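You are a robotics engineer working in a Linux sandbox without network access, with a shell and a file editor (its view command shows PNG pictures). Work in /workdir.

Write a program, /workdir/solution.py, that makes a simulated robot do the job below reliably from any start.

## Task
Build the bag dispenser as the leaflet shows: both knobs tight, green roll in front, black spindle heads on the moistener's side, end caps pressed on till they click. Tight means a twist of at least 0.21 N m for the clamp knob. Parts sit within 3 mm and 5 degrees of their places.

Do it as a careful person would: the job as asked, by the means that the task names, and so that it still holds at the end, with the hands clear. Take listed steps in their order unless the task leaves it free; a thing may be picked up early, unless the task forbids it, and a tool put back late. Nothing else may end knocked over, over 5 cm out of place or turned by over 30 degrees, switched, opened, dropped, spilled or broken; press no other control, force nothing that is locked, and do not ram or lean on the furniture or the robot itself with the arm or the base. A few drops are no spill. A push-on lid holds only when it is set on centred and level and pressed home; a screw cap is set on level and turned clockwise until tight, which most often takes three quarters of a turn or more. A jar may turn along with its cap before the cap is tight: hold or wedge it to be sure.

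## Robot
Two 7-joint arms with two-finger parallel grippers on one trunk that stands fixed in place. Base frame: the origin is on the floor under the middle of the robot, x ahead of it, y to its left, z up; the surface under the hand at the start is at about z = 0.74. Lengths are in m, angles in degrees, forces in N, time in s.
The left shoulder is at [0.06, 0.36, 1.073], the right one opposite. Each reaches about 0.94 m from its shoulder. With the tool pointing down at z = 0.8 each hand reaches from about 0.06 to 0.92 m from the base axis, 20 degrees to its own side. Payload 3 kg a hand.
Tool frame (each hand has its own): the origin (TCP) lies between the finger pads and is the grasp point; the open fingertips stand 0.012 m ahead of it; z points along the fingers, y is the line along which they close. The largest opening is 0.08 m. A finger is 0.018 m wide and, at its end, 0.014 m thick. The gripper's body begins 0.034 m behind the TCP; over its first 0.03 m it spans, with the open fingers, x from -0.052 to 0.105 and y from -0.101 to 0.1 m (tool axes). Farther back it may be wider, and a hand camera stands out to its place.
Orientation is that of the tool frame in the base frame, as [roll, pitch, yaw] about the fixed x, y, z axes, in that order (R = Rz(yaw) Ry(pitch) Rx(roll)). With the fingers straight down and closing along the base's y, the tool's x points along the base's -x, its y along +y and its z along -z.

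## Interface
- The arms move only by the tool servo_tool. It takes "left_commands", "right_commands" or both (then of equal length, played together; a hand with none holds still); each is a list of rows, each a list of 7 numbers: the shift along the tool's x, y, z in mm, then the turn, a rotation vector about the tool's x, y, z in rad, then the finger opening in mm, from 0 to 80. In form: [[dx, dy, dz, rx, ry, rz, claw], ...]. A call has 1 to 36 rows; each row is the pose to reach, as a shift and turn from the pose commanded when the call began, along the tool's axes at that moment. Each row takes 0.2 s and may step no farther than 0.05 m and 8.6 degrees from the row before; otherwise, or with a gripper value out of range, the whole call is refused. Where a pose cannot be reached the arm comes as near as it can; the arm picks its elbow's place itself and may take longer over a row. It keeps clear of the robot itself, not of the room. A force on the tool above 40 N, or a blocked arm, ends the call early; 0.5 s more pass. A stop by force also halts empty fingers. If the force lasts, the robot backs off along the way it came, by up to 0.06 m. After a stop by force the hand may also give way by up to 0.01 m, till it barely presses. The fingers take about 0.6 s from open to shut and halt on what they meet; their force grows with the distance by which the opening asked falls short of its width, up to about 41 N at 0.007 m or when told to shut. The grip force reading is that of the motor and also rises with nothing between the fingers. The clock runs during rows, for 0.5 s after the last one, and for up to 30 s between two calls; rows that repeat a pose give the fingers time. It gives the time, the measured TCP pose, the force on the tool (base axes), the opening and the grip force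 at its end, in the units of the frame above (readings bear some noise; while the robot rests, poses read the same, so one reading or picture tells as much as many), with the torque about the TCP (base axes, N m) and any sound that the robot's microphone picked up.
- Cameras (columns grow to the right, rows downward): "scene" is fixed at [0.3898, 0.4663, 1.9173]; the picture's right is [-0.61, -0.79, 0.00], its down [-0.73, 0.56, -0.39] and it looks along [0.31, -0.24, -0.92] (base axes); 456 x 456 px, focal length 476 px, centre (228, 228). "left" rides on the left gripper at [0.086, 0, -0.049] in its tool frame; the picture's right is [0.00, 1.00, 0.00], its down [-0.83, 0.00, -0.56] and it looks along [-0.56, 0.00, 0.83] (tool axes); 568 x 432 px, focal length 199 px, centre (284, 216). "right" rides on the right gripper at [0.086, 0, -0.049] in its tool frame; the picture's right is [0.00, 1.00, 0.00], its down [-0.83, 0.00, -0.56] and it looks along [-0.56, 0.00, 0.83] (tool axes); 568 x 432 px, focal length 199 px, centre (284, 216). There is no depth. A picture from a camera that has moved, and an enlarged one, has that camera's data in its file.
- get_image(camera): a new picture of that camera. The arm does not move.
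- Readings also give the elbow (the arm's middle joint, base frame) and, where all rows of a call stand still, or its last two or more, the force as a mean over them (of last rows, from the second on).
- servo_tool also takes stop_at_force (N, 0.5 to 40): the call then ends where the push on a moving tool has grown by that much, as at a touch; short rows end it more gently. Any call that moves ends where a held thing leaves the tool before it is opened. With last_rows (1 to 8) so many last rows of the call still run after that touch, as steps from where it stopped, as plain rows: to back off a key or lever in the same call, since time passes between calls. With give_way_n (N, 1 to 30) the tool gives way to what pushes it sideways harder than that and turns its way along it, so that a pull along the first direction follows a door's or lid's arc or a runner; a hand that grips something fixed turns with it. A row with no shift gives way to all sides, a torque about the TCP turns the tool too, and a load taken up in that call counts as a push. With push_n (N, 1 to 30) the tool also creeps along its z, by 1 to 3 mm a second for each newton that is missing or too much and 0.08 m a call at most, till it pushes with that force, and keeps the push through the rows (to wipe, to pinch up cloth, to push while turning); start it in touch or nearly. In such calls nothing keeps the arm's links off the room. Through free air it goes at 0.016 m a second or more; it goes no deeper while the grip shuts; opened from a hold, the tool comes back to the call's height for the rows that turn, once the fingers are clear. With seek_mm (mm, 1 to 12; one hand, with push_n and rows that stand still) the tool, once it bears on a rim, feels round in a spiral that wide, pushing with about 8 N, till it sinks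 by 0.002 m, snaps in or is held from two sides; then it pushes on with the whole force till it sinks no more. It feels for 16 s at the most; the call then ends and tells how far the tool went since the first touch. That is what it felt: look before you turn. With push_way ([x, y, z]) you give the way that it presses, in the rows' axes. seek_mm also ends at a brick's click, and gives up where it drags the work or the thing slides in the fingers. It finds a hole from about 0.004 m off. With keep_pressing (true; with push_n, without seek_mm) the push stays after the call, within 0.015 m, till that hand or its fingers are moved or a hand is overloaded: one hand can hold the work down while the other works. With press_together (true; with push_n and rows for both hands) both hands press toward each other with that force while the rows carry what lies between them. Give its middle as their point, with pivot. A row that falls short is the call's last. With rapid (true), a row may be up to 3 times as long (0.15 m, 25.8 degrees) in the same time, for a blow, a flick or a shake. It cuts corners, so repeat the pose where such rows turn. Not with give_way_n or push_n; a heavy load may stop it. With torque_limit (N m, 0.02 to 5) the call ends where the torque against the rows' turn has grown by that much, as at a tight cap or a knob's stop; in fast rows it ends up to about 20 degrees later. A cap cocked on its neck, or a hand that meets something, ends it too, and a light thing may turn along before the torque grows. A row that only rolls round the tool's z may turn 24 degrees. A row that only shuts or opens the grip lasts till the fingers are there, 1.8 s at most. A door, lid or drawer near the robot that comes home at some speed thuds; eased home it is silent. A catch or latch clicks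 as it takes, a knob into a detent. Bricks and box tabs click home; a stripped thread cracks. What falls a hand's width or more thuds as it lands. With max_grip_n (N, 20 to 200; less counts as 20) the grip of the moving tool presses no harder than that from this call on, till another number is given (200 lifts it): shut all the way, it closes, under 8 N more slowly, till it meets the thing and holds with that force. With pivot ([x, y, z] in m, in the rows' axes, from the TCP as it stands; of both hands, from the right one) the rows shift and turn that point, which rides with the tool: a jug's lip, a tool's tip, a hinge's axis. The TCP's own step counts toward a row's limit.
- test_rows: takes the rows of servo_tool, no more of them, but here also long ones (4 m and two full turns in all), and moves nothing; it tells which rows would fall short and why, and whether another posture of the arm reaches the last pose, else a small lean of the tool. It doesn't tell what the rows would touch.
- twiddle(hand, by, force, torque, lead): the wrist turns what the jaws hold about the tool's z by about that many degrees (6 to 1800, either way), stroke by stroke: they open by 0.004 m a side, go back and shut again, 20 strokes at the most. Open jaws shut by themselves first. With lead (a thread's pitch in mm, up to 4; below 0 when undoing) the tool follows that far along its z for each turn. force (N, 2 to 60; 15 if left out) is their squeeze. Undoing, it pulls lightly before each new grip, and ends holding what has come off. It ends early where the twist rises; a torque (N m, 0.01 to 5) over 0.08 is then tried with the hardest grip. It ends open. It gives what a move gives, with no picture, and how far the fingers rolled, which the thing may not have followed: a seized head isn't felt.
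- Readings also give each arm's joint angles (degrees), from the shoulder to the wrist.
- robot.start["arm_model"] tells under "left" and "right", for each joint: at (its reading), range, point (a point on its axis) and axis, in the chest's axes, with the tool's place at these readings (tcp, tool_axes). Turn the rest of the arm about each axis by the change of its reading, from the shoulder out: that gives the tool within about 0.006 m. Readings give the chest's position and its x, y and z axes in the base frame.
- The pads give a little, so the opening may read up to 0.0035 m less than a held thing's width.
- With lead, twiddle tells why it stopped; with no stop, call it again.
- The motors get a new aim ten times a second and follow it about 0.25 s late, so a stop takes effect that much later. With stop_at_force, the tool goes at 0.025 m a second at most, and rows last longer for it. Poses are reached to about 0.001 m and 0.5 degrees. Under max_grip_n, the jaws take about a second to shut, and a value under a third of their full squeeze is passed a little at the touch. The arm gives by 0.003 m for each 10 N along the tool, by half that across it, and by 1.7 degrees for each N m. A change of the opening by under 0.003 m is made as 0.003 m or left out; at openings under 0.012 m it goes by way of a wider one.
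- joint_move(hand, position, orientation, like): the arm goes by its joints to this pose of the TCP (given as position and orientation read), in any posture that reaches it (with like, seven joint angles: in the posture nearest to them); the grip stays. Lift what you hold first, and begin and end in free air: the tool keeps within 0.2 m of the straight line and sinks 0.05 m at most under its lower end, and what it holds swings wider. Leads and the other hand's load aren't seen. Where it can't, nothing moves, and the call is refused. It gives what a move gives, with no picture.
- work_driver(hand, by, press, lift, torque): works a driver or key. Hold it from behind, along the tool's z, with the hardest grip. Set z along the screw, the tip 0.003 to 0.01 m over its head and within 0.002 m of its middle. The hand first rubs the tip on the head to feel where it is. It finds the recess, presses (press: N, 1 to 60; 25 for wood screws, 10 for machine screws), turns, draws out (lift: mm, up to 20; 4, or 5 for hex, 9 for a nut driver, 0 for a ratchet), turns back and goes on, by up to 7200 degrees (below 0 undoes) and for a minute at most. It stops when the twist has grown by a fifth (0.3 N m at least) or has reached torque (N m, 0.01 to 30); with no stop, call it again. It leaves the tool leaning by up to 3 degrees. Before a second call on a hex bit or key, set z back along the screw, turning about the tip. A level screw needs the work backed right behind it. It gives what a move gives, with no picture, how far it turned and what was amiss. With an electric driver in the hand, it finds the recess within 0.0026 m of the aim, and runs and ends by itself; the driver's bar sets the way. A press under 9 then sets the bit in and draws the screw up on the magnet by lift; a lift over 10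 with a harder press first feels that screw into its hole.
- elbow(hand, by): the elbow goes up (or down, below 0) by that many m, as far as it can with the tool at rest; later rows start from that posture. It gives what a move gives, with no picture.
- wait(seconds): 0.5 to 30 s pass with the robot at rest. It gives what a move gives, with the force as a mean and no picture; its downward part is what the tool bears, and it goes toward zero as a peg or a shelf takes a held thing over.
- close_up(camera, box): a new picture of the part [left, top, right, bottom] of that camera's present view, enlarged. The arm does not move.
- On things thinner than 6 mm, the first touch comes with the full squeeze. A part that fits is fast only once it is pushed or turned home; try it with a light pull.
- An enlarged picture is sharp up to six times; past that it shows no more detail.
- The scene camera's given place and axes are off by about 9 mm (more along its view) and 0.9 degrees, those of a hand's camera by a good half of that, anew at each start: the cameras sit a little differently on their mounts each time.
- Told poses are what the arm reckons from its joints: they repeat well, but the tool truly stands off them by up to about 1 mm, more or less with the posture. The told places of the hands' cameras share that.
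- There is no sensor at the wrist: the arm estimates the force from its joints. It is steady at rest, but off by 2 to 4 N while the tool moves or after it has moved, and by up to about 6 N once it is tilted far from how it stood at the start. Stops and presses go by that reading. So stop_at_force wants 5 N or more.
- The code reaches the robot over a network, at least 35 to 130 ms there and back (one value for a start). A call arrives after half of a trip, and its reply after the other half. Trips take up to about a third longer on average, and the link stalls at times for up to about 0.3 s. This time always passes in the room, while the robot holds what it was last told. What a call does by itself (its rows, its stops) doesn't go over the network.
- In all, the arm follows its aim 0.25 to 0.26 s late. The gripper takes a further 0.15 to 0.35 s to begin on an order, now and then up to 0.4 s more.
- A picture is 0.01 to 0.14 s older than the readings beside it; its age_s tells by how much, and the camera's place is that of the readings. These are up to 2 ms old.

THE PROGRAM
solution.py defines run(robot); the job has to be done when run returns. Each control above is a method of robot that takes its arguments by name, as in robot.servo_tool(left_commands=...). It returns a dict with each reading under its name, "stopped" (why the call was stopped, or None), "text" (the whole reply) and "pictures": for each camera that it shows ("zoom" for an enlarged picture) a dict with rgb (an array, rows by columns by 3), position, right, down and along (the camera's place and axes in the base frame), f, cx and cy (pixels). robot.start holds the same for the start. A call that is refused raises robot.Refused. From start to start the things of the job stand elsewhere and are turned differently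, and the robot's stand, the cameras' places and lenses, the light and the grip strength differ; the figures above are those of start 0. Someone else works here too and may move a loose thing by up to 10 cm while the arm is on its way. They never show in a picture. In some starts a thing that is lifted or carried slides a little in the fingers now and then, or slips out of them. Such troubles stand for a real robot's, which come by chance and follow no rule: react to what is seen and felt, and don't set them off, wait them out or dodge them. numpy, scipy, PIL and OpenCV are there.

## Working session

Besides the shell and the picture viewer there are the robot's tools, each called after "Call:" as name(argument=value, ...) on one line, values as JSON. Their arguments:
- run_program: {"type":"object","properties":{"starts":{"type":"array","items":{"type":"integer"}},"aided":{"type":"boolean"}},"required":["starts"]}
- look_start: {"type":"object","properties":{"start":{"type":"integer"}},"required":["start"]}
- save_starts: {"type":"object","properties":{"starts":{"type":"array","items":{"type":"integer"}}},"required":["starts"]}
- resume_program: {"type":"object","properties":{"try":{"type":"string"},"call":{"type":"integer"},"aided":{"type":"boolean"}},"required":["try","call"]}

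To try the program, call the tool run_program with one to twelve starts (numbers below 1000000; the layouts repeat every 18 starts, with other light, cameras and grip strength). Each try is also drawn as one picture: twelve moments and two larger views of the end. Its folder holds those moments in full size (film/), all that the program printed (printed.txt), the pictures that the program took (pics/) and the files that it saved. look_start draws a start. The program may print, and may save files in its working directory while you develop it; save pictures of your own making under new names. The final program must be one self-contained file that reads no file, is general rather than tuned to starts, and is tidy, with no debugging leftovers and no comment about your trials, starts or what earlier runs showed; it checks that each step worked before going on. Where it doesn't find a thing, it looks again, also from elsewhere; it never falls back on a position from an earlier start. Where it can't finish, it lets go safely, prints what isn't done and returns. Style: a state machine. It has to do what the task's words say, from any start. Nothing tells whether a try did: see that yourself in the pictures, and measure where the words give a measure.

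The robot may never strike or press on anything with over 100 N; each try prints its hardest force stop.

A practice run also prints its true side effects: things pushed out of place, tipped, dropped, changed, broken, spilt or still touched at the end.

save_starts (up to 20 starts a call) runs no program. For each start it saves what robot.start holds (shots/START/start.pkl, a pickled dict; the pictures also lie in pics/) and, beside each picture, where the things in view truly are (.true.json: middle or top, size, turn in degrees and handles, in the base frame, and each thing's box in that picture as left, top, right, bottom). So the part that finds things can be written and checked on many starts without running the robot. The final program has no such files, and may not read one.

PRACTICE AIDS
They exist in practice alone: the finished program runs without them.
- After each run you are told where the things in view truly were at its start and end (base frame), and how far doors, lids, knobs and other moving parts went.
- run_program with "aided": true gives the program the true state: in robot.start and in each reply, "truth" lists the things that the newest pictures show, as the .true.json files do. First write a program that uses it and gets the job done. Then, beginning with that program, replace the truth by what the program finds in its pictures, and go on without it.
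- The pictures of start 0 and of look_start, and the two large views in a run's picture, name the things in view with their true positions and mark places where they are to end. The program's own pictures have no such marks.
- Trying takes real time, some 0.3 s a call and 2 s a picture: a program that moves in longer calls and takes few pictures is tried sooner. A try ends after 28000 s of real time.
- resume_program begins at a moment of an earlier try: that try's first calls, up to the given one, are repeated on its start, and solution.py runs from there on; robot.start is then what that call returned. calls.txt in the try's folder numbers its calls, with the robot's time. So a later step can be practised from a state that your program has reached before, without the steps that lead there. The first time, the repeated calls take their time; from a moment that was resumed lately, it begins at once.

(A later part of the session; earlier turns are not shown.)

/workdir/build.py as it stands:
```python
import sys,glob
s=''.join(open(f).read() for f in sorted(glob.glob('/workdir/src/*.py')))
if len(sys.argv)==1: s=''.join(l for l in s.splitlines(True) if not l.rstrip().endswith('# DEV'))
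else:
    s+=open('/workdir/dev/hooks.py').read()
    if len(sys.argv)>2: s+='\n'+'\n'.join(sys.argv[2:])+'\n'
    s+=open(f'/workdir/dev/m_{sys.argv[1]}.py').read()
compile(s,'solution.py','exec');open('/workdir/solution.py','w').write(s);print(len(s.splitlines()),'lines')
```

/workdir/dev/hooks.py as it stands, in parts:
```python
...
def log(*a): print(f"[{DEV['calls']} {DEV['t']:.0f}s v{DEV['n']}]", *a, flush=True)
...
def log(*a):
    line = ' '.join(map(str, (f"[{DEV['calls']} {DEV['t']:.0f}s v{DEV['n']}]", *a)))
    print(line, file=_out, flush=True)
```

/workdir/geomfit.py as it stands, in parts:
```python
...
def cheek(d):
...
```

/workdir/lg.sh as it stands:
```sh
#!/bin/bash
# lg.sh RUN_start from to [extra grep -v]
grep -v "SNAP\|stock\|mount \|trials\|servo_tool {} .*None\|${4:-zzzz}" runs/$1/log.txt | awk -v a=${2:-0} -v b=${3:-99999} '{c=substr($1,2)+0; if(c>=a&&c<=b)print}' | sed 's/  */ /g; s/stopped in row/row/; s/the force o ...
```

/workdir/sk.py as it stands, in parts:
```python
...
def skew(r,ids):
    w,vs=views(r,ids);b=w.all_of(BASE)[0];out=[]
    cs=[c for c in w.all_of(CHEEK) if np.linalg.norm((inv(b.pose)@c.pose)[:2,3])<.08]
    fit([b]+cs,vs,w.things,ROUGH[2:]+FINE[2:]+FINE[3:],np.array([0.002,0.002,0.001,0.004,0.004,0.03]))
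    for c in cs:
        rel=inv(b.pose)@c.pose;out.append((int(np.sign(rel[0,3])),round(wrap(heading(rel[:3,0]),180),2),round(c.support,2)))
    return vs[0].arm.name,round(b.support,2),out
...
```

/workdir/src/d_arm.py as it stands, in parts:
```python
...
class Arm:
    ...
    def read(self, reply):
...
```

Call:
run_program(starts=[174,175,176,177,178,179])

```text
start 174: the program ran to its end; ended at 1492 s after 676 calls; force stops 0; side effects: none; picture: runs/076_start174/film.png
truly, at the start (base frame, m): dispenser base middle [0.786, 0.093, 0.754], turned -115.0 degrees; dispenser cheek middle [0.839, -0.177, 0.782], turned 117.0 degrees; dispenser cheek middle [0.864, 0.327, 0.782], turned 97.0 degrees; green produce roll middle [0.605, 0.363, 0.765], turned 179.0 degrees; roll spindle middle [0.612, -0.291, 0.766], turned -165.0 degrees; red produce roll middle [0.704, 0.365, 0.765], turned 160.0 degrees; roll spindle middle [0.67, -0.278, 0.766], turned -165.0 degrees; tongue bar middle [0.889, 0.506, 0.771], turned -106.0 degrees; notice plate middle [0.943, 0.491, 0.785], turned -106.0 degrees; finger moistener middle [0.804, -0.323, 0.756], turned -121.0 degrees; clamp knob middle [0.601, -0.146, 0.755], turned -107.0 degrees; clamp knob middle [0.591, -0.053, 0.755], turned -74.0 degrees; end cap middle [0.593, 0.473, 0.751], turned 179.0 degrees; end cap middle [0.648, 0.504, 0.751], turned 175.0 degrees; spindle rest middle [0.639, -0.272, 0.754], turned -77.0 degrees
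truly, at the end (base frame, m): dispenser base middle [0.647, 0.119, 0.754], turned -91.0 degrees; dispenser cheek middle [0.649, 0.21, 0.79], turned 88.0 degrees; dispenser cheek middle [0.645, 0.028, 0.79], turned -92.0 degrees; green produce roll middle [0.61, 0.121, 0.792], turned -1.0 degrees; roll spindle middle [0.611, 0.118, 0.795], turned 179.0 degrees; red produce roll middle [0.683, 0.119, 0.792], turned -2.0 degrees; roll spindle middle [0.683, 0.115, 0.795], turned 179.0 degrees; tongue bar middle [0.575, 0.121, 0.828], turned -91.0 degrees; notice plate middle [0.719, 0.117, 0.842], turned -91.0 degrees; finger moistener middle [0.583, 0.005, 0.764], turned -104.0 degrees; clamp knob middle [0.649, 0.234, 0.768], turned -114.0 degrees; clamp knob middle [0.644, 0.004, 0.768], turned -96.0 degrees; end cap middle [0.684, 0.194, 0.795], turned 178.0 degrees; end cap middle [0.612, 0.197, 0.795], turned 179.0 degrees; bread bag roll middle [0.674, -0.637, 0.762], turned 0.0 degrees; snack bag roll middle [0.674, -0.712, 0.762], turned 0.0 degrees
While trying to set the cheeks on the base: the cheek is not where it was thought to be.
The dispenser is built.

start 175: the program ran to its end; ended at 1809 s after 799 calls; force stops 1, the hardest at 40 N; side effects: none; picture: runs/076_start175/film.png
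truly, at the start (base frame, m): dispenser base middle [0.736, 0.156, 0.754], turned 37.0 degrees; dispenser cheek middle [0.844, -0.107, 0.782], turned -84.0 degrees; dispenser cheek middle [0.869, 0.374, 0.782], turned 90.0 degrees; green produce roll middle [0.632, 0.408, 0.765], turned 162.0 degrees; roll spindle middle [0.653, -0.223, 0.766], turned 178.0 degrees; red produce roll middle [0.736, 0.45, 0.765], turned -173.0 degrees; roll spindle middle [0.713, -0.229, 0.766], turned 178.0 degrees; tongue bar middle [0.837, 0.523, 0.771], turned -68.0 degrees; notice plate middle [0.889, 0.544, 0.785], turned -68.0 degrees; finger moistener middle [0.83, -0.237, 0.756], turned -115.0 degrees; clamp knob middle [0.607, -0.095, 0.755], turned 68.0 degrees; clamp knob middle [0.672, -0.05, 0.755], turned -107.0 degrees; end cap middle [0.66, 0.503, 0.751], turned -176.0 degrees; end cap middle [0.615, 0.542, 0.751], turned 173.0 degrees; spindle rest middle [0.684, -0.214, 0.754], turned -95.0 degrees
truly, at the end (base frame, m): dispenser base middle [0.659, 0.125, 0.754], turned -88.0 degrees; dispenser cheek middle [0.662, 0.035, 0.79], turned -90.0 degrees; dispenser cheek middle [0.657, 0.217, 0.79], turned 91.0 degrees; green produce roll middle [0.623, 0.124, 0.792], turned 2.0 degrees; red produce roll middle [0.695, 0.126, 0.792], turned 2.0 degrees; roll spindle middle [0.623, 0.122, 0.795], turned -177.0 degrees; tongue bar middle [0.588, 0.124, 0.828], turned -88.0 degrees; notice plate middle [0.732, 0.127, 0.842], turned -88.0 degrees; finger moistener middle [0.601, 0.007, 0.764], turned -98.0 degrees; clamp knob middle [0.656, 0.24, 0.768], turned 70.0 degrees; clamp knob middle [0.663, 0.011, 0.768], turned -120.0 degrees; end cap middle [0.693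, 0.202, 0.795], turned 2.0 degrees; end cap middle [0.621, 0.201, 0.795], turned -179.0 degrees; bread bag roll middle [0.674, -0.587, 0.762], turned 0.0 degrees; snack bag roll middle [0.674, -0.662, 0.762], turned 0.0 degrees; freezer sticker box middle [0.809, -0.583, 0.77], turned -87.0 degrees
While trying to turn the base toward the robot: the base is not where it was thought to be.
The dispenser is built.

start 176: the program ran to its end; ended at 2003 s after 958 calls; force stops 0; side effects: none; picture: runs/076_start176/film.png
truly, at the start (base frame, m): dispenser base middle [0.802, 0.014, 0.754], turned 95.0 degrees; dispenser cheek middle [0.878, -0.238, 0.782], turned 86.0 degrees; dispenser cheek middle [0.849, 0.282, 0.782], turned 9.0 degrees; green produce roll middle [0.637, 0.27, 0.765], turned 160.0 degrees; roll spindle middle [0.643, -0.357, 0.766], turned -144.0 degrees; red produce roll middle [0.723, 0.32, 0.765], turned -180.0 degrees; roll spindle middle [0.693, -0.324, 0.766], turned -144.0 degrees; tongue bar middle [0.792, 0.487, 0.771], turned -91.0 degrees; notice plate middle [0.848, 0.486, 0.785], turned -91.0 degrees; finger moistener middle [0.849, -0.366, 0.756], turned -75.0 degrees; clamp knob middle [0.599, -0.126, 0.755], turned -95.0 degrees; clamp knob middle [0.678, -0.172, 0.755], turned -87.0 degrees; end cap middle [0.647, 0.502, 0.751], turned -152.0 degrees; end cap middle [0.628, 0.459, 0.751], turned -175.0 degrees; spindle rest middle [0.661, -0.33, 0.754], turned -56.0 degrees; plate block middle [0.82, 0.486, 0.75], turned -91.0 degrees
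truly, at the end (base frame, m): dispenser base middle [0.666, 0.037, 0.754], turned -91.0 degrees; dispenser cheek middle [0.665, -0.054, 0.79], turned -92.0 degrees; dispenser cheek middle [0.667, 0.128, 0.79], turned 88.0 degrees; green produce roll middle [0.63, 0.037, 0.792], turned -180.0 degrees; roll spindle middle [0.63, 0.036, 0.795], turned 180.0 degrees; red produce roll middle [0.702, 0.037, 0.792], turned 0.0 degrees; roll spindle middle [0.702, 0.034, 0.795], turned 180.0 degrees; tongue bar middle [0.594, 0.04, 0.828], turned -90.0 degrees; notice plate middle [0.738, 0.036, 0.842], turned -90.0 degrees; finger moistener middle [0.603, -0.077, 0.764], turned -31.0 degrees; clamp knob middle [0.664, -0.078, 0.768], turned -114.0 degrees; clamp knob middle [0.667, 0.152, 0.768], turned -135.0 degrees; end cap middle [0.631, 0.115, 0.795], turned 178.0 degrees; end cap middle [0.702, 0.113, 0.795], turned 3.0 degrees; bread bag roll middle [0.674, -0.687, 0.762], turned 0.0 degrees; spindle rest middle [0.661, -0.33, 0.754], turned -56.0 degrees
While trying to set the notice plate and the tongue bar in their notches: the notice plate is not where it was thought to be.
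The dispenser is built.

start 177: the program ran to its end; ended at 1885 s after 863 calls; force stops 0; side effects: none; picture: runs/076_start177/film.png
truly, at the start (base frame, m): dispenser base middle [0.761, 0.071, 0.754], turned -179.0 degrees; dispenser cheek middle [0.69, -0.113, 0.782], turned -64.0 degrees; dispenser cheek middle [0.881, 0.225, 0.782], turned 88.0 degrees; green produce roll middle [0.635, 0.328, 0.765], turned -174.0 degrees; roll spindle middle [0.635, -0.393, 0.766], turned 173.0 degrees; red produce roll middle [0.723, 0.322, 0.765], turned 179.0 degrees; roll spindle middle [0.694, -0.403, 0.766], turned 173.0 degrees; tongue bar middle [0.808, 0.389, 0.771], turned -103.0 degrees; notice plate middle [0.863, 0.376, 0.785], turned -103.0 degrees; finger moistener middle [0.829, -0.451, 0.756], turned -42.0 degrees; clamp knob middle [0.647, -0.226, 0.755], turned -17.0 degrees; clamp knob middle [0.786, -0.275, 0.755], turned -103.0 degrees; end cap middle [0.68, 0.467, 0.751], turned 177.0 degrees; end cap middle [0.673, 0.417, 0.751], turned 168.0 degrees; spindle rest middle [0.666, -0.386, 0.754], turned -99.0 degrees; plate block middle [0.835, 0.382, 0.75], turned -103.0 degrees
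truly, at the end (base frame, m): dispenser base middle [0.661, 0.019, 0.754], turned -88.0 degrees; dispenser cheek middle [0.659, 0.11, 0.79], turned 91.0 degrees; dispenser cheek middle [0.664, -0.072, 0.79], turned -89.0 degrees; green produce roll middle [0.625, 0.018, 0.792], turned -177.0 degrees; roll spindle middle [0.698, 0.017, 0.795], turned -178.0 degrees; red produce roll middle [0.697, 0.019, 0.792], turned 6.0 degrees; roll spindle middle [0.626, 0.016, 0.795], turned -178.0 degrees; tongue bar middle [0.59, 0.018, 0.828], turned -88.0 degrees; notice plate middle [0.734, 0.02, 0.842], turned -88.0 degrees; finger moistener middle [0.604, -0.098, 0.764], turned -25.0 degrees; clamp knob middle [0.665, -0.096, 0.768], turned -21.0 degrees; clamp knob middle [0.658, 0.134, 0.768], turned -136.0 degrees; end cap middle [0.695, 0.096, 0.795], turned 2.0 degrees; end cap middle [0.623, 0.095, 0.795], turned -178.0 degrees; spindle rest middle [0.666, -0.386, 0.754], turned -99.0 degrees; bread bag roll middle [0.674, -0.737, 0.762], turned 0.0 degrees
While trying to set the cheeks on the base: the cheek is not where it was thought to be.
While trying to hang the rolls on their spindles: the green roll has slipped in the fingers.
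While trying to press the end caps on: the end cap has slipped in the fingers.
The dispenser is built.

start 178: the program ran to its end; ended at 1548 s after 728 calls; force stops 0; side effects: none; picture: runs/076_start178/film.png
truly, at the start (base frame, m): dispenser base middle [0.793, 0.034, 0.754], turned -10.0 degrees; dispenser cheek middle [0.846, -0.181, 0.782], turned 96.0 degrees; dispenser cheek middle [0.928, 0.228, 0.782], turned -74.0 degrees; green produce roll middle [0.593, 0.34, 0.765], turned 177.0 degrees; roll spindle middle [0.609, -0.274, 0.766], turned 177.0 degrees; red produce roll middle [0.784, 0.277, 0.765], turned -173.0 degrees; roll spindle middle [0.669, -0.28, 0.766], turned 177.0 degrees; tongue bar middle [0.86, 0.486, 0.771], turned -55.0 degrees; notice plate middle [0.905, 0.518, 0.785], turned -55.0 degrees; finger moistener middle [0.792, -0.306, 0.756], turned -42.0 degrees; clamp knob middle [0.605, -0.057, 0.755], turned 5.0 degrees; clamp knob middle [0.699, -0.161, 0.755], turned -97.0 degrees; end cap middle [0.586, 0.443, 0.751], turned 165.0 degrees; end cap middle [0.659, 0.544, 0.751], turned 178.0 degrees; spindle rest middle [0.64, -0.265, 0.754], turned -95.0 degrees
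truly, at the end (base frame, m): dispenser base middle [0.647, 0.125, 0.754], turned -89.0 degrees; dispenser cheek middle [0.646, 0.216, 0.79], turned 90.0 degrees; dispenser cheek middle [0.648, 0.034, 0.79], turned -90.0 degrees; green produce roll middle [0.61, 0.124, 0.792], turned -178.0 degrees; roll spindle middle [0.611, 0.122, 0.795], turned -179.0 degrees; red produce roll middle [0.682, 0.127, 0.792], turned -178.0 degrees; roll spindle middle [0.683, 0.122, 0.795], turned -179.0 degrees; tongue bar middle [0.575, 0.124, 0.828], turned -89.0 degrees; notice plate middle [0.719, 0.126, 0.842], turned -89.0 degrees; finger moistener middle [0.587, 0.009, 0.764], turned -23.0 degrees; clamp knob middle [0.649, 0.01, 0.768], turned -13.0 degrees; clamp knob middle [0.645, 0.24, 0.768], turned -130.0 degrees; end cap middle [0.681, 0.201, 0.795], turned -179.0 degrees; end cap middle [0.609, 0.201, 0.795], turned -179.0 degrees; bread bag roll middle [0.674, -0.637, 0.762], turned 0.0 degrees; snack bag roll middle [0.674, -0.712, 0.762], turned 0.0 degrees
The dispenser is built.

start 179: the program ran to its end; ended at 1903 s after 884 calls; force stops 0; side effects: none; picture: runs/076_start179/film.png
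truly, at the start (base frame, m): dispenser base middle [0.722, 0.026, 0.754], turned -12.0 degrees; dispenser cheek middle [0.851, -0.202, 0.782], turned 22.0 degrees; dispenser cheek middle [0.874, 0.224, 0.782], turned 84.0 degrees; green produce roll middle [0.635, 0.375, 0.765], turned 176.0 degrees; roll spindle middle [0.646, -0.336, 0.766], turned -169.0 degrees; red produce roll middle [0.639, 0.243, 0.765], turned 142.0 degrees; roll spindle middle [0.705, -0.327, 0.766], turned -169.0 degrees; tongue bar middle [0.893, 0.451, 0.771], turned -106.0 degrees; notice plate middle [0.947, 0.436, 0.785], turned -106.0 degrees; finger moistener middle [0.867, -0.367, 0.756], turned -154.0 degrees; clamp knob middle [0.608, -0.197, 0.755], turned -72.0 degrees; clamp knob middle [0.714, -0.135, 0.755], turned -92.0 degrees; end cap middle [0.782, 0.439, 0.751], turned 160.0 degrees; end cap middle [0.725, 0.475, 0.751], turned -172.0 degrees; spindle rest middle [0.674, -0.32, 0.754], turned -81.0 degrees
truly, at the end (base frame, m): dispenser base middle [0.648, 0.136, 0.754], turned -92.0 degrees; dispenser cheek middle [0.646, 0.045, 0.79], turned -93.0 degrees; dispenser cheek middle [0.651, 0.227, 0.79], turned 87.0 degrees; green produce roll middle [0.612, 0.136, 0.792], turned -179.0 degrees; roll spindle middle [0.612, 0.134, 0.795], turned 179.0 degrees; red produce roll middle [0.684, 0.134, 0.792], turned 179.0 degrees; tongue bar middle [0.576, 0.138, 0.828], turned -91.0 degrees; notice plate middle [0.72, 0.133, 0.842], turned -91.0 degrees; finger moistener middle [0.584, 0.021, 0.764], turned -96.0 degrees; clamp knob middle [0.651, 0.251, 0.768], turned -92.0 degrees; clamp knob middle [0.645, 0.021, 0.768], turned -97.0 degrees; end cap middle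 [0.614, 0.213, 0.795], turned 50.0 degrees; end cap middle [0.686, 0.21, 0.795], turned 1.0 degrees; bread bag roll middle [0.674, -0.687, 0.762], turned 0.0 degrees; spindle rest middle [0.674, -0.32, 0.754], turned -81.0 degrees; snack bag roll middle [0.674, -0.762, 0.762], turned 0.0 degrees
While trying to screw both knobs tight: the knob is not where it was thought to be.
While trying to set the notice plate and the tongue bar in their notches: the tongue bar does not go into its place.
The dispenser is built.
```

```bash
cd /workdir; for d in runs/076_*; do echo -n "${d#*start}: "; grep -a "skew\|splay\|TIGHT\|CRASH" $d/log.txt | sed 's/^\[[^]]*\] *//' | tr '\n' ';' | cut -c1-230; echo; done; for d in runs/076_*; do grep -a "wound" $d/log.txt | awk -F'\\] \\[' '{print $NF}' | awk '{n=NF; if (n<p) print last; p=n; last=$(NF-2)" "$(NF-1)" "$NF" n="NF} END{print last}' | tr '\n' '|'; echo; done; W=200 ./lg.sh 076_start179 0 99999 | grep -a -A60 "take tongue" | grep -a "short\|sight\|held\|TROUBLE\|left tongue" | cut -c1-170 | head -30
```

```text
174: skew -0.92 0.89;skew -0.82 0.79;splay 0.1;

175: skew -1.17 0.91;skew -0.75 0.72;splay 0.42;

176: skew -0.89 0.85;skew -0.88 0.65;splay 0.01;

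177: skew -1.03 0.88;skew -0.84 0.87;splay 0.18;

178: skew -1.1 0.92;skew -0.73 0.83;splay 0.37;

179: skew -1.52 0.93;skew -0.82 0.89;splay 0.7;skew -0.79 0.93;skew -0.93 0.88;splay -0.13;

-0.06 0.4 0.33] n=16|0.03 0.39 0.38] n=16|
0.09 0.19 0.22] n=18|-0.01 0.28 0.26] n=18|
0.13 0.18 0.33] n=18|0.27 0.3 ] n=18|
0.06 0.4 ] n=18|0.2 0.2 ] n=19|
0.16 0.1 ] n=19|-0.01 0.38 0.23] n=17|
0. 0.3 0.25] n=16|0. 0.32 0.36] n=16|
[725 1582s v200] measure left tongue bar 0.7 [-0.31 0.8 0. ] [0. 0. 1.28]
[732 1592s v201] measure left tongue bar held 0.79 [0.04 0.19 0.68] [-0.06 -0.63 0.4 ]
[735 1600s v203] sight base 0.71 [-0.5 -1.24 -0.16] [-0.01 -0.02 -0.06] tongue bar 0.78 [-0.86 -0.02 1.25] [0.13 0.31 -0.16]
[741 1605s v205] sight base 0.74 [0.17 -0.21 -0.18] [-0.06 -0.1 -0.03] tongue bar 0.77 [-0.43 0.07 0.43] [0.26 1.05 -0.03]
[749 1628s v205] short [0.41 0.29 15.24]
[752 1629s v207] sight base 0.72 [-0.18 0.13 -0.19] [-0. -0.04 0.1 ] tongue bar 0.76 [1.37 -0.66 -1.21] [-0.41 -2.28 -0.21]
[760 1653s v207] short [-0.44 0.17 7.51]
[762 1656s v207] short [0.25 0.59 8.21]
[764 1660s v207] short [-2.55 0.41 6.21]
[767 1662s v209] sight base 0.76 [-1.23 0.1 0.86] [0.18 -0.08 -0.27] tongue bar 0.65 [-0.38 0.43 0.28] [0.09 -0.09 0.09]
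[773 1667s v211] sight base 0.81 [-0.08 -0.09 0.69] [0.1 -0.08 0.02] tongue bar 0.69 [-0.02 0.08 -0.05] [0.15 0.06 0.01]
[781 1691s v211] short [0.54 0.81 5.88]
[783 1694s v211] short [2.77 0.2 13.88]
[784 1696s v211] TROUBLE PLATES the tongue bar does not go into its place
[787 1706s v212] measure left tongue bar held 0.62 [1.4 -0.11 -1.01] [-0.21 -2.18 0.11]
[795 1716s v213] measure left tongue bar 0.84 [0.17 0.15 0. ] [0. 0. 0.17]
[815 1771s v222] measure left tongue bar 0.85 [0.23 -1.56 0. ] [0. 0. -0.54]
[822 1781s v223] measure left tongue bar held 0.85 [0.16 -0.04 0.05] [0.04 -0.18 0.27]
[825 1789s v225] sight base 0.73 [0.02 -0.57 0.75] [0.14 -0.01 -0.25] tongue bar 0.85 [-1.06 0.12 0.31] [0.08 1.26 -0.09]
[831 1794s v227] sight base 0.73 [1.08 -0.33 0.19] [-0.06 -0.01 0.17] tongue bar 0.86 [0.04 -0. 0. ] [0. 0.01 0. ]
[839 1818s v227] short [-0.8 0.17 0.18]
[843 1823s v229] sight base 0.72 [0.16 1.55 0.1 ] [0.64 0.01 0.34] tongue bar 0.70 [-0.32 0.43 0.69] [0.03 0.06 0.03]
[843 1823s v229] left tongue bar [-0.94 -0.31 1.66]
[858 1853s v233] measure right moistener held 0.67 [-0.67 -0.21 0.81] [0.04 0.64 -0. ]
[862 1863s v235] sight base 0.79 [-1.32 -0.41 0.18] [0.11 0.04 -0.52] moistener 0.65 [-1.22 0.02 0.35] [-0.09 0.03 -0. ]
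[868 1868s v237] sight base 0.71 [-0.08 0.32 0.17] [0.17 0.02 -0.12] moistener 0.57 [0.31 0.07 0.15] [-0.03 -0.68 0. ]
[873 1874s v237] short [0.06 -0.26 5.38]
[878 1885s v239] sight base 0.77 [-0.08 0.08 -0.34] [0.43 -0.1 0.11] moistener 0.87 [1.27 0.25 0.84] [0.04 -0.03 0. ]awk: cmd. line:1: (FILENAME=- FNR=15) fatal: attempt to access field -1
```

```bash
cd /workdir && W=200 ./lg.sh 076_start175 0 99999 | grep -a -B8 -A6 "TROUBLE BASE" | cut -c1-200; W=200 ./lg.sh 076_start175 0 99999 | grep -a -B3 "passed its limit" | cut -c1-200 | head -8
```

```text
[70 168s v20] measure left base 0.95 [-1.25 0.63 0. ] [0. 0. -0.01]
[72 170s v21] measure left base 0.95 [-0.22 0.01 0. ] [0. 0. 0.02]
[75 180s v21] haul 3 (1, 0) left 90 0.0 [-15.8 3.7 8.3] 7.3 [574.5 226.4 768.9] [179.9 -0.2 -112.7]
[77 183s v21] missed [0.09 -4.7 2.2 ] [0. 0. 0.] chest axes: [[1.0, 0.0, 0.0], [0.0, 1.0, 0.0001], [0.0, -0.0001, 1.0]]
[79 184s v22] measure left base 0.95 [-3.18 0.67 -0. ] [0. 0. 0.06]
[81 186s v23] measure left base 0.96 [-0.37 -0.3 0. ] [0. 0. -0.08]
[84 193s v23] left servo_tool {} [620.6 207.5 768. ] [179.7 0. -113. ] F [-0.3 -2.2 -1.7] M [0.03 -0.49 0. ] w 7.6 28.1 | row 14 (left hand): the force on the tool passed its limit at 40 N (the readin
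[84 193s v23] haul 5 (1, 0) left 90 0.0 [-0.3 -2.2 -1.7] 7.6 [620.6 207.5 768. ] [179.7 0. -113. ]
[86 196s v23] TROUBLE BASE the base is not where it was thought to be
[86 196s v23] STATE RECOVER
[89 204s v23] STATE SURVEY
[106 240s v31] STATE BASE
[106 240s v31] route 37 [] [726.3 163.7 740. ] [0. 0. -22.6]
[108 258s v32] measure left base 0.85 [0.32 -0.42 0. ] [0. 0. -0.]
[111 266s v32] haul 5 (0, 1) left 0 0.0 [-8.1 4.6 3.2] 7.3 [599.9 96.6 768.9] [-179.9 0.2 -177.4]
[77 183s v21] missed [0.09 -4.7 2.2 ] [0. 0. 0.] chest axes: [[1.0, 0.0, 0.0], [0.0, 1.0, 0.0001], [0.0, -0.0001, 1.0]]
[79 184s v22] measure left base 0.95 [-3.18 0.67 -0. ] [0. 0. 0.06]
[81 186s v23] measure left base 0.96 [-0.37 -0.3 0. ] [0. 0. -0.08]
[84 193s v23] left servo_tool {} [620.6 207.5 768. ] [179.7 0. -113. ] F [-0.3 -2.2 -1.7] M [0.03 -0.49 0. ] w 7.6 28.1 | row 14 (left hand): the force on the tool passed its limit at 40 N (the readin
```

```bash
cd /workdir && cat > kw.py <<'EOF'
import glob,re,sys,numpy as np
for d in sorted(sum((glob.glob(f'runs/{int(r):03d}_*') for r in sys.argv[1:]),[])):
    L=open(d+'/log.txt',errors='ignore').read();seqs=[]
    force=re.findall(r'w [45]\.\d (\d\d\.\d) \|',L)
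    for h,t in re.findall(r'wound \[([^\]]*)\] \[([^\]]*)\]',L):
        h,t=np.array(h.split(),float),np.array(t.split(),float)
        if seqs and len(t)>len(seqs[-1][1]):seqs[-1]=(h,t)
        else:seqs.append((h,t))
    print(d[5:8]+'.'+d.split('start')[1],'grip',force[0] if force else '',' | '.join(f"h{h[-1]:.1f} "+' '.join(f'{x:.2f}'[-3:] if x>0 else '0' for x in t[-7:]) for h,t in seqs))
EOF
python3 kw.py 68 69 76; python3 - <<'EOF'
import re
L=open('/workdir/runs/076_start179/log.txt').read()
print(re.findall(r'v\d+\]\s+trials cheek.*\n.*skew.*',L))
EOF
```

```text
068.158 grip 45.1 h-0.4 0 0 0 0 0 .48 .24 | h-0.3 .10 .04 0 .24 .19 .05 .24
068.159 grip 25.0 h-0.4 0 0 0 .27 .07 .07 .27 | h0.2 0 0 0 0 0 .22 .24
068.160 grip 36.6 h-1.2 0 0 0 0 .25 .02 .31 | h-0.2 .03 0 0 .11 .01 .37 .24
068.161 grip 48.3 h-0.7 0 .03 0 0 .43 .03 .25 | h-0.4 .07 0 0 0 0 .31 .45
068.162 grip 44.3 h-0.9 .01 0 .11 0 .01 .32 .39 | h-0.3 .08 0 0 0 0 .25 .27
068.163 grip 35.4 h-0.4 .05 0 0 .23 .14 .14 .21 | h-0.2 0 .07 .03 0 .02 .38 .40
069.164 grip 36.9 h-0.5 0 0 0 0 .07 .47 .28 | h-0.2 .02 0 0 0 .02 .31 .24
069.165 grip 28.3 h-0.1 .02 0 .01 .20 .21 .03 .23 | h-0.2 .10 .03 .01 .14 .19 .15 .21
069.166 grip 28.9 h-1.0 .01 .02 0 .01 0 .22 .23 | h-0.2 .01 0 0 0 .06 .25 .31
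069.167 grip 44.3 h-0.3 .01 0 .02 0 .04 .41 .33 | h-0.2 0 0 .02 0 .03 .33 .28
069.168 grip 42.6 h-0.6 .09 0 0 .25 0 .18 .31 | h-0.3 .01 .02 0 0 .02 .46 .34
069.169 grip 35.8 h-1.0 0 0 0 0 0 .38 .36 | h-0.2 .01 0 .03 .01 .01 .23 .28
076.174 grip 42.2 h-0.1 .06 0 0 0 0 .40 .33 | h-0.3 .03 0 0 0 .03 .39 .38
076.175 grip 28.3 h-0.1 0 0 .02 .24 .09 .19 .22 | h-0.0 .02 0 .02 .02 0 .28 .26
076.176 grip 31.8 h-0.2 0 0 0 .50 .13 .18 .33 | h-0.1 0 0 .03 .02 .03 .27 .30
076.177 grip 39.4 h-0.4 .08 0 0 .08 .32 .06 .40 | h-0.0 0 0 0 .16 .19 .20 .20
076.178 grip 36.4 h-0.3 0 0 0 .26 .12 .16 .10 | h-0.0 .05 0 0 0 0 .38 .23
076.179 grip 41.0 h-0.0 .01 0 0 0 0 .30 .25 | h-0.2 .03 .04 .02 0 0 .32 .36 | h-0.1 0 .41 .37
['v106]    trials cheek [0.93 0.93 0.92]\n[383 1007s v106]    skew -1.52 0.93', 'v106]    trials cheek [0.89 0.89 0.89]\n[383 1007s v106]    skew -0.82 0.89', 'v119]    trials cheek [0.92 0.93 0.93]\n[420 1111s v119]    skew -0.79 0.93', 'v119]    trials cheek [0.88 0.88 0.88]\n[420 1111s v119]    skew -0.93 0.88']
```

```bash
cd /workdir && python3 build.py >/dev/null && cp solution.py old/final_076.py && python3 build.py slip CHANCE=0.35
```

```text
2590 lines
```

Call:
run_program(starts=[180,181,182,183,184,185])

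```text
start 180: the program ran to its end; ended at 1946 s after 676 calls; force stops 0; side effects: none; picture: runs/077_start180/film.png
truly, at the start (base frame, m): dispenser base middle [0.756, 0.109, 0.754], turned -5.0 degrees; dispenser cheek middle [0.857, -0.126, 0.782], turned -49.0 degrees; dispenser cheek middle [0.913, 0.34, 0.782], turned 88.0 degrees; green produce roll middle [0.632, 0.389, 0.765], turned -177.0 degrees; roll spindle middle [0.664, -0.306, 0.766], turned -178.0 degrees; red produce roll middle [0.717, 0.39, 0.765], turned -164.0 degrees; roll spindle middle [0.724, -0.306, 0.766], turned -178.0 degrees; tongue bar middle [0.9, 0.507, 0.771], turned -102.0 degrees; notice plate middle [0.954, 0.496, 0.785], turned -102.0 degrees; finger moistener middle [0.816, -0.339, 0.756], turned -91.0 degrees; clamp knob middle [0.651, -0.091, 0.755], turned -1.0 degrees; clamp knob middle [0.704, -0.175, 0.755], turned -112.0 degrees; end cap middle [0.601, 0.556, 0.751], turned -156.0 degrees; end cap middle [0.823, 0.528, 0.751], turned -178.0 degrees; spindle rest middle [0.694, -0.294, 0.754], turned -90.0 degrees
truly, at the end (base frame, m): dispenser base middle [0.659, 0.102, 0.754], turned -88.0 degrees; dispenser cheek middle [0.663, 0.011, 0.79], turned -89.0 degrees; dispenser cheek middle [0.656, 0.193, 0.79], turned 91.0 degrees; green produce roll middle [0.632, 0.389, 0.765], turned -177.0 degrees; roll spindle middle [0.664, -0.306, 0.766], turned -178.0 degrees; red produce roll middle [1.088, 0.287, 0.766], turned 7.0 degrees; roll spindle middle [0.724, -0.306, 0.766], turned -178.0 degrees; tongue bar middle [0.9, 0.507, 0.771], turned -102.0 degrees; notice plate middle [0.954, 0.496, 0.785], turned -102.0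 degrees; finger moistener middle [0.816, -0.339, 0.756], turned -91.0 degrees; clamp knob middle [0.655, 0.217, 0.768], turned 174.0 degrees; end cap middle [0.601, 0.556, 0.751], turned -156.0 degrees; end cap middle [0.823, 0.528, 0.751], turned -178.0 degrees; bread bag roll middle [0.674, -0.637, 0.762], turned 0.0 degrees; snack bag roll middle [0.674, -0.712, 0.762], turned 0.0 degrees; freezer sticker box middle [0.809, -0.633, 0.77], turned -87.0 degrees
While trying to turn the base toward the robot: the base is not where it was thought to be.
While trying to set the cheeks on the base: the cheek has slipped in the fingers.
While trying to set the cheeks on the base: the cheek has slipped in the fingers.
While trying to hang the rolls on their spindles: the red roll has slipped in the fingers.
While trying to find all the parts: not found: red roll.
While trying to find all the parts: not found: red roll.
While trying to find all the parts: not found: red roll.
While trying to find all the parts: not found: red roll.
While trying to find all the parts: not found: red roll.
While trying to find all the parts: not found: red roll.
While trying to find all the parts: not found: red roll.
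While trying to find all the parts: not found: red roll.
Not done: hang the rolls on their spindles; press the end caps on; set the notice plate and the tongue bar in their notches; put the moistener in its ring; check the finished dispenser.

start 181: the program ran to its end; ended at 2222 s after 1040 calls; force stops 0; side effects: none; picture: runs/077_start181/film.png
truly, at the start (base frame, m): dispenser base middle [0.703, 0.084, 0.754], turned 57.0 degrees; dispenser cheek middle [0.834, -0.138, 0.782], turned -90.0 degrees; dispenser cheek middle [0.923, 0.15, 0.782], turned -3.0 degrees; green produce roll middle [0.622, 0.349, 0.765], turned 150.0 degrees; roll spindle middle [0.673, -0.312, 0.766], turned 177.0 degrees; red produce roll middle [0.727, 0.343, 0.765], turned 170.0 degrees; roll spindle middle [0.732, -0.317, 0.766], turned 177.0 degrees; tongue bar middle [0.825, 0.456, 0.771], turned -97.0 degrees; notice plate middle [0.881, 0.449, 0.785], turned -97.0 degrees; finger moistener middle [0.843, -0.246, 0.756], turned 41.0 degrees; clamp knob middle [0.67, -0.179, 0.755], turned 97.0 degrees; clamp knob middle [0.679, -0.119, 0.755], turned -100.0 degrees; end cap middle [0.759, 0.434, 0.751], turned -173.0 degrees; end cap middle [0.722, 0.531, 0.751], turned -169.0 degrees; spindle rest middle [0.703, -0.302, 0.754], turned -95.0 degrees; plate block middle [0.853, 0.452, 0.75], turned -97.0 degrees
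truly, at the end (base frame, m): dispenser base middle [0.661, 0.095, 0.754], turned -88.0 degrees; dispenser cheek middle [0.663, 0.004, 0.79], turned -90.0 degrees; dispenser cheek middle [0.658, 0.186, 0.79], turned 90.0 degrees; green produce roll middle [0.625, 0.093, 0.792], turned -178.0 degrees; roll spindle middle [0.697, 0.092, 0.795], turned -178.0 degrees; red produce roll middle [0.696, 0.095, 0.792], turned -1.0 degrees; roll spindle middle [0.625, 0.091, 0.795], turned -178.0 degrees; tongue bar middle [0.589, 0.094, 0.828], turned -88.0 degrees; notice plate middle [0.733, 0.095, 0.842], turned -88.0 degrees; finger moistener middle [0.603, -0.023, 0.764], turned 65.0 degrees; clamp knob middle [0.657, 0.209, 0.768], turned 50.0 degrees; clamp knob middle [0.664, -0.02, 0.768], turned -102.0 degrees; end cap middle [0.622, 0.17, 0.795], turned -179.0 degrees; end cap middle [0.694, 0.171, 0.795], turned 21.0 degrees; bread bag roll middle [0.674, -0.637, 0.762], turned 0.0 degrees; snack bag roll middle [0.674, -0.712, 0.762], turned 0.0 degrees
While trying to turn the base toward the robot: the base is not where it was thought to be.
While trying to set the cheeks on the base: the cheek is not where it was thought to be.
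While trying to put the moistener in its ring: the moistener has slipped in the fingers.
The dispenser is built.

start 182: the program ran to its end; ended at 2171 s after 954 calls; force stops 0; side effects: none; picture: runs/077_start182/film.png
truly, at the start (base frame, m): dispenser base middle [0.773, 0.158, 0.754], turned 156.0 degrees; dispenser cheek middle [0.839, -0.091, 0.782], turned 33.0 degrees; dispenser cheek middle [0.885, 0.379, 0.782], turned 103.0 degrees; green produce roll middle [0.612, 0.482, 0.765], turned -172.0 degrees; roll spindle middle [0.615, -0.215, 0.766], turned 166.0 degrees; red produce roll middle [0.695, 0.429, 0.765], turned -171.0 degrees; roll spindle middle [0.673, -0.232, 0.766], turned 166.0 degrees; tongue bar middle [0.877, 0.579, 0.771], turned -117.0 degrees; notice plate middle [0.926, 0.553, 0.785], turned -117.0 degrees; finger moistener middle [0.84, -0.246, 0.756], turned 35.0 degrees; clamp knob middle [0.648, -0.069, 0.755], turned -74.0 degrees; clamp knob middle [0.724, -0.11, 0.755], turned -86.0 degrees; end cap middle [0.764, 0.504, 0.751], turned -140.0 degrees; end cap middle [0.65, 0.607, 0.751], turned 156.0 degrees; spindle rest middle [0.647, -0.212, 0.754], turned -106.0 degrees
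truly, at the end (base frame, m): dispenser base middle [0.646, 0.101, 0.754], turned -88.0 degrees; dispenser cheek middle [0.648, 0.01, 0.79], turned -89.0 degrees; dispenser cheek middle [0.643, 0.193, 0.79], turned 91.0 degrees; green produce roll middle [0.61, 0.1, 0.792], turned 2.0 degrees; roll spindle middle [0.61, 0.099, 0.795], turned -177.0 degrees; red produce roll middle [0.682, 0.102, 0.792], turned 2.0 degrees; roll spindle middle [0.682, 0.1, 0.795], turned -177.0 degrees; tongue bar middle [0.574, 0.1, 0.828], turned -88.0 degrees; notice plate middle [0.718, 0.102, 0.842], turned -88.0 degrees; finger moistener middle [0.587, -0.016, 0.764], turned 81.0 degrees; clamp knob middle [0.649, -0.014, 0.768], turned -94.0 degrees; clamp knob middle [0.642, 0.216, 0.768], turned -134.0 degrees; end cap middle [0.608, 0.178, 0.795], turned 2.0 degrees; end cap middle [0.68, 0.178, 0.795], turned -179.0 degrees; bread bag roll middle [0.674, -0.587, 0.762], turned 0.0 degrees; snack bag roll middle [0.674, -0.662, 0.762], turned 0.0 degrees
While trying to set the cheeks on the base: the cheek has slipped in the fingers.
While trying to hang the rolls on their spindles: the red roll has slipped in the fingers.
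While trying to hang the rolls on their spindles: the spindle has slipped in the fingers.
While trying to press the end caps on: the end cap has slipped in the fingers.
The dispenser is built.

start 183: the program ran to its end; ended at 3019 s after 1143 calls; force stops 1, the hardest at 41 N; side effects: none; picture: runs/077_start183/film.png
truly, at the start (base frame, m): dispenser base middle [0.769, 0.058, 0.754], turned 55.0 degrees; dispenser cheek middle [0.864, -0.235, 0.782], turned 66.0 degrees; dispenser cheek middle [0.958, 0.385, 0.782], turned -8.0 degrees; green produce roll middle [0.615, 0.345, 0.765], turned -174.0 degrees; roll spindle middle [0.645, -0.312, 0.766], turned 153.0 degrees; red produce roll middle [0.737, 0.341, 0.765], turned 178.0 degrees; roll spindle middle [0.697, -0.341, 0.766], turned 153.0 degrees; tongue bar middle [0.806, 0.438, 0.771], turned -90.0 degrees; notice plate middle [0.862, 0.438, 0.785], turned -90.0 degrees; finger moistener middle [0.862, -0.381, 0.756], turned -99.0 degrees; clamp knob middle [0.656, -0.175, 0.755], turned -83.0 degrees; clamp knob middle [0.594, -0.178, 0.755], turned -100.0 degrees; end cap middle [0.678, 0.405, 0.751], turned -165.0 degrees; end cap middle [0.634, 0.453, 0.751], turned -171.0 degrees; spindle rest middle [0.677, -0.316, 0.754], turned -120.0 degrees
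truly, at the end (base frame, m): dispenser base middle [0.667, 0.073, 0.754], turned -92.0 degrees; dispenser cheek middle [0.664, -0.017, 0.79], turned -93.0 degrees; dispenser cheek middle [0.67, 0.164, 0.79], turned 87.0 degrees; green produce roll middle [0.631, 0.074, 0.792], turned 178.0 degrees; roll spindle middle [0.703, 0.069, 0.795], turned 178.0 degrees; red produce roll middle [0.703, 0.071, 0.792], turned -2.0 degrees; roll spindle middle [0.631, 0.072, 0.795], turned 178.0 degrees; tongue bar middle [0.806, 0.438, 0.771], turned -90.0 degrees; notice plate middle [0.862, 0.438, 0.785], turned -90.0 degrees; finger moistener middle [0.862, -0.381, 0.756], turned -99.0 degrees; clamp knob middle [0.663, -0.042, 0.768], turned -88.0 degrees; clamp knob middle [0.671, 0.188, 0.768], turned -115.0 degrees; end cap middle [0.733, 0.197, 0.759], turned -87.0 degrees; end cap middle [0.634, 0.453, 0.751], turned -171.0 degrees; bread bag roll middle [0.674, -0.687, 0.762], turned 0.0 degrees; spindle rest middle [0.677, -0.316, 0.754], turned -120.0 degrees
While trying to set the cheeks on the base: the cheek has slipped in the fingers.
While trying to screw both knobs tight: the knob has slipped in the fingers.
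While trying to find all the parts: not found: knob.
While trying to find all the parts: not found: knob.
While trying to hang the rolls on their spindles: the red roll has slipped in the fingers.
While trying to hang the rolls on their spindles: the green roll has slipped in the fingers.
While trying to hang the rolls on their spindles: the spindle has slipped in the fingers.
While trying to press the end caps on: something is in the left hand's way.
While trying to press the end caps on: the end cap is not where it was thought to be.
While trying to press the end caps on: there is no place to which a hand can bring the end cap.
While trying to press the end caps on: there is no place to which a hand can bring the end cap.
While trying to press the end caps on: there is no place to which a hand can bring the end cap.
While trying to press the end caps on: there is no place to which a hand can bring the end cap.
While trying to press the end caps on: there is no place to which a hand can bring the end cap.
While trying to press the end caps on: there is no place to which a hand can bring the end cap.
While trying to press the end caps on: there is no place to which a hand can bring the end cap.
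While trying to press the end caps on: there is no place to which a hand can bring the end cap.
Not done: press the end caps on; set the notice plate and the tongue bar in their notches; put the moistener in its ring; check the finished dispenser.

start 184: the program ran to its end; ended at 2292 s after 980 calls; force stops 0; side effects: none; picture: runs/077_start184/film.png
truly, at the start (base frame, m): dispenser base middle [0.757, 0.093, 0.754], turned 148.0 degrees; dispenser cheek middle [0.856, -0.126, 0.782], turned -91.0 degrees; dispenser cheek middle [0.884, 0.327, 0.782], turned 93.0 degrees; green produce roll middle [0.623, 0.413, 0.765], turned -149.0 degrees; roll spindle middle [0.621, -0.308, 0.766], turned -164.0 degrees; red produce roll middle [0.721, 0.38, 0.765], turned -178.0 degrees; roll spindle middle [0.679, -0.293, 0.766], turned -164.0 degrees; tongue bar middle [0.834, 0.51, 0.771], turned -126.0 degrees; notice plate middle [0.88, 0.477, 0.785], turned -126.0 degrees; finger moistener middle [0.769, -0.212, 0.756], turned -155.0 degrees; clamp knob middle [0.591, -0.127, 0.755], turned -67.0 degrees; clamp knob middle [0.73, -0.124, 0.755], turned -134.0 degrees; end cap middle [0.661, 0.525, 0.751], turned 169.0 degrees; end cap middle [0.714, 0.504, 0.751], turned 179.0 degrees; spindle rest middle [0.647, -0.289, 0.754], turned -76.0 degrees
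truly, at the end (base frame, m): dispenser base middle [0.653, 0.093, 0.754], turned -89.0 degrees; dispenser cheek middle [0.655, 0.002, 0.79], turned -90.0 degrees; dispenser cheek middle [0.651, 0.185, 0.79], turned 91.0 degrees; green produce roll middle [0.617, 0.092, 0.792], turned 1.0 degrees; roll spindle middle [0.617, 0.091, 0.795], turned -178.0 degrees; red produce roll middle [0.689, 0.093, 0.792], turned 2.0 degrees; roll spindle middle [0.689, 0.091, 0.795], turned -178.0 degrees; tongue bar middle [0.581, 0.093, 0.828], turned -88.0 degrees; notice plate middle [0.726, 0.094, 0.842], turned -88.0 degrees; finger moistener middle [0.594, -0.025, 0.764], turned -153.0 degrees; clamp knob middle [0.655, -0.022, 0.768], turned -79.0 degrees; clamp knob middle [0.651, 0.208, 0.768], turned -149.0 degrees; end cap middle [0.687, 0.17, 0.795], turned -179.0 degrees; end cap middle [0.615, 0.17, 0.795], turned -179.0 degrees; bread bag roll middle [0.674, -0.637, 0.762], turned 0.0 degrees; snack bag roll middle [0.674, -0.712, 0.762], turned 0.0 degrees
While trying to turn the base toward the robot: the base is not where it was thought to be.
While trying to hang the rolls on their spindles: the red roll has slipped in the fingers.
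While trying to hang the rolls on their spindles: the red roll is not where it was thought to be.
While trying to hang the rolls on their spindles: the red roll is not where it was thought to be.
While trying to hang the rolls on their spindles: the red roll is not where it was thought to be.
While trying to hang the rolls on their spindles: the green roll has slipped in the fingers.
While trying to press the end caps on: the end cap has slipped in the fingers.
The dispenser is built.

start 185: the program ran to its end; ended at 2452 s after 1099 calls; force stops 0; side effects: none; picture: runs/077_start185/film.png
truly, at the start (base frame, m): dispenser base middle [0.751, -0.103, 0.754], turned -1.0 degrees; dispenser cheek middle [0.827, -0.276, 0.782], turned -87.0 degrees; dispenser cheek middle [0.917, 0.119, 0.782], turned 66.0 degrees; green produce roll middle [0.616, 0.212, 0.765], turned -167.0 degrees; roll spindle middle [0.64, -0.443, 0.766], turned -179.0 degrees; red produce roll middle [0.7, 0.262, 0.765], turned 180.0 degrees; roll spindle middle [0.7, -0.444, 0.766], turned -179.0 degrees; tongue bar middle [0.826, 0.373, 0.771], turned -83.0 degrees; notice plate middle [0.881, 0.38, 0.785], turned -83.0 degrees; finger moistener middle [0.839, -0.388, 0.756], turned 65.0 degrees; clamp knob middle [0.623, -0.264, 0.755], turned 82.0 degrees; clamp knob middle [0.7, -0.23, 0.755], turned -100.0 degrees; end cap middle [0.604, 0.357, 0.751], turned 166.0 degrees; end cap middle [0.764, 0.413, 0.751], turned -170.0 degrees; spindle rest middle [0.671, -0.432, 0.754], turned -92.0 degrees
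truly, at the end (base frame, m): dispenser base middle [0.646, -0.038, 0.754], turned -93.0 degrees; dispenser cheek middle [0.641, -0.129, 0.79], turned -94.0 degrees; dispenser cheek middle [0.651, 0.053, 0.79], turned 87.0 degrees; green produce roll middle [0.611, -0.036, 0.792], turned 177.0 degrees; roll spindle middle [0.61, -0.038, 0.795], turned -3.0 degrees; red produce roll middle [0.682, -0.038, 0.792], turned 178.0 degrees; roll spindle middle [0.682, -0.043, 0.795], turned 177.0 degrees; tongue bar middle [0.575, -0.034, 0.828], turned -93.0 degrees; notice plate middle [0.718, -0.043, 0.842], turned 87.0 degrees; finger moistener middle [0.579, -0.15, 0.764], turned 80.0 degrees; clamp knob middle [0.651, 0.076, 0.768], turned 2.0 degrees; clamp knob middle [0.64, -0.153, 0.768], turned -106.0 degrees; end cap middle [0.686, 0.036, 0.795], turned 177.0 degrees; end cap middle [0.614, 0.041, 0.795], turned -1.0 degrees; spindle rest middle [0.671, -0.432, 0.754], turned -92.0 degrees; bread bag roll middle [0.674, -0.787, 0.762], turned 0.0 degrees
While trying to hang the rolls on their spindles: the red roll has slipped in the fingers.
While trying to hang the rolls on their spindles: the spindle has slipped in the fingers.
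While trying to hang the rolls on their spindles: the green roll is not where it was thought to be.
While trying to hang the rolls on their spindles: the green roll has slipped in the fingers.
While trying to press the end caps on: the end cap has slipped in the fingers.
While trying to set the notice plate and the tongue bar in their notches: the notice plate has slipped in the fingers.
While trying to set the notice plate and the tongue bar in their notches: the tongue bar has slipped in the fingers.
While trying to put the moistener in its ring: the moistener has slipped in the fingers.
The dispenser is built.
```

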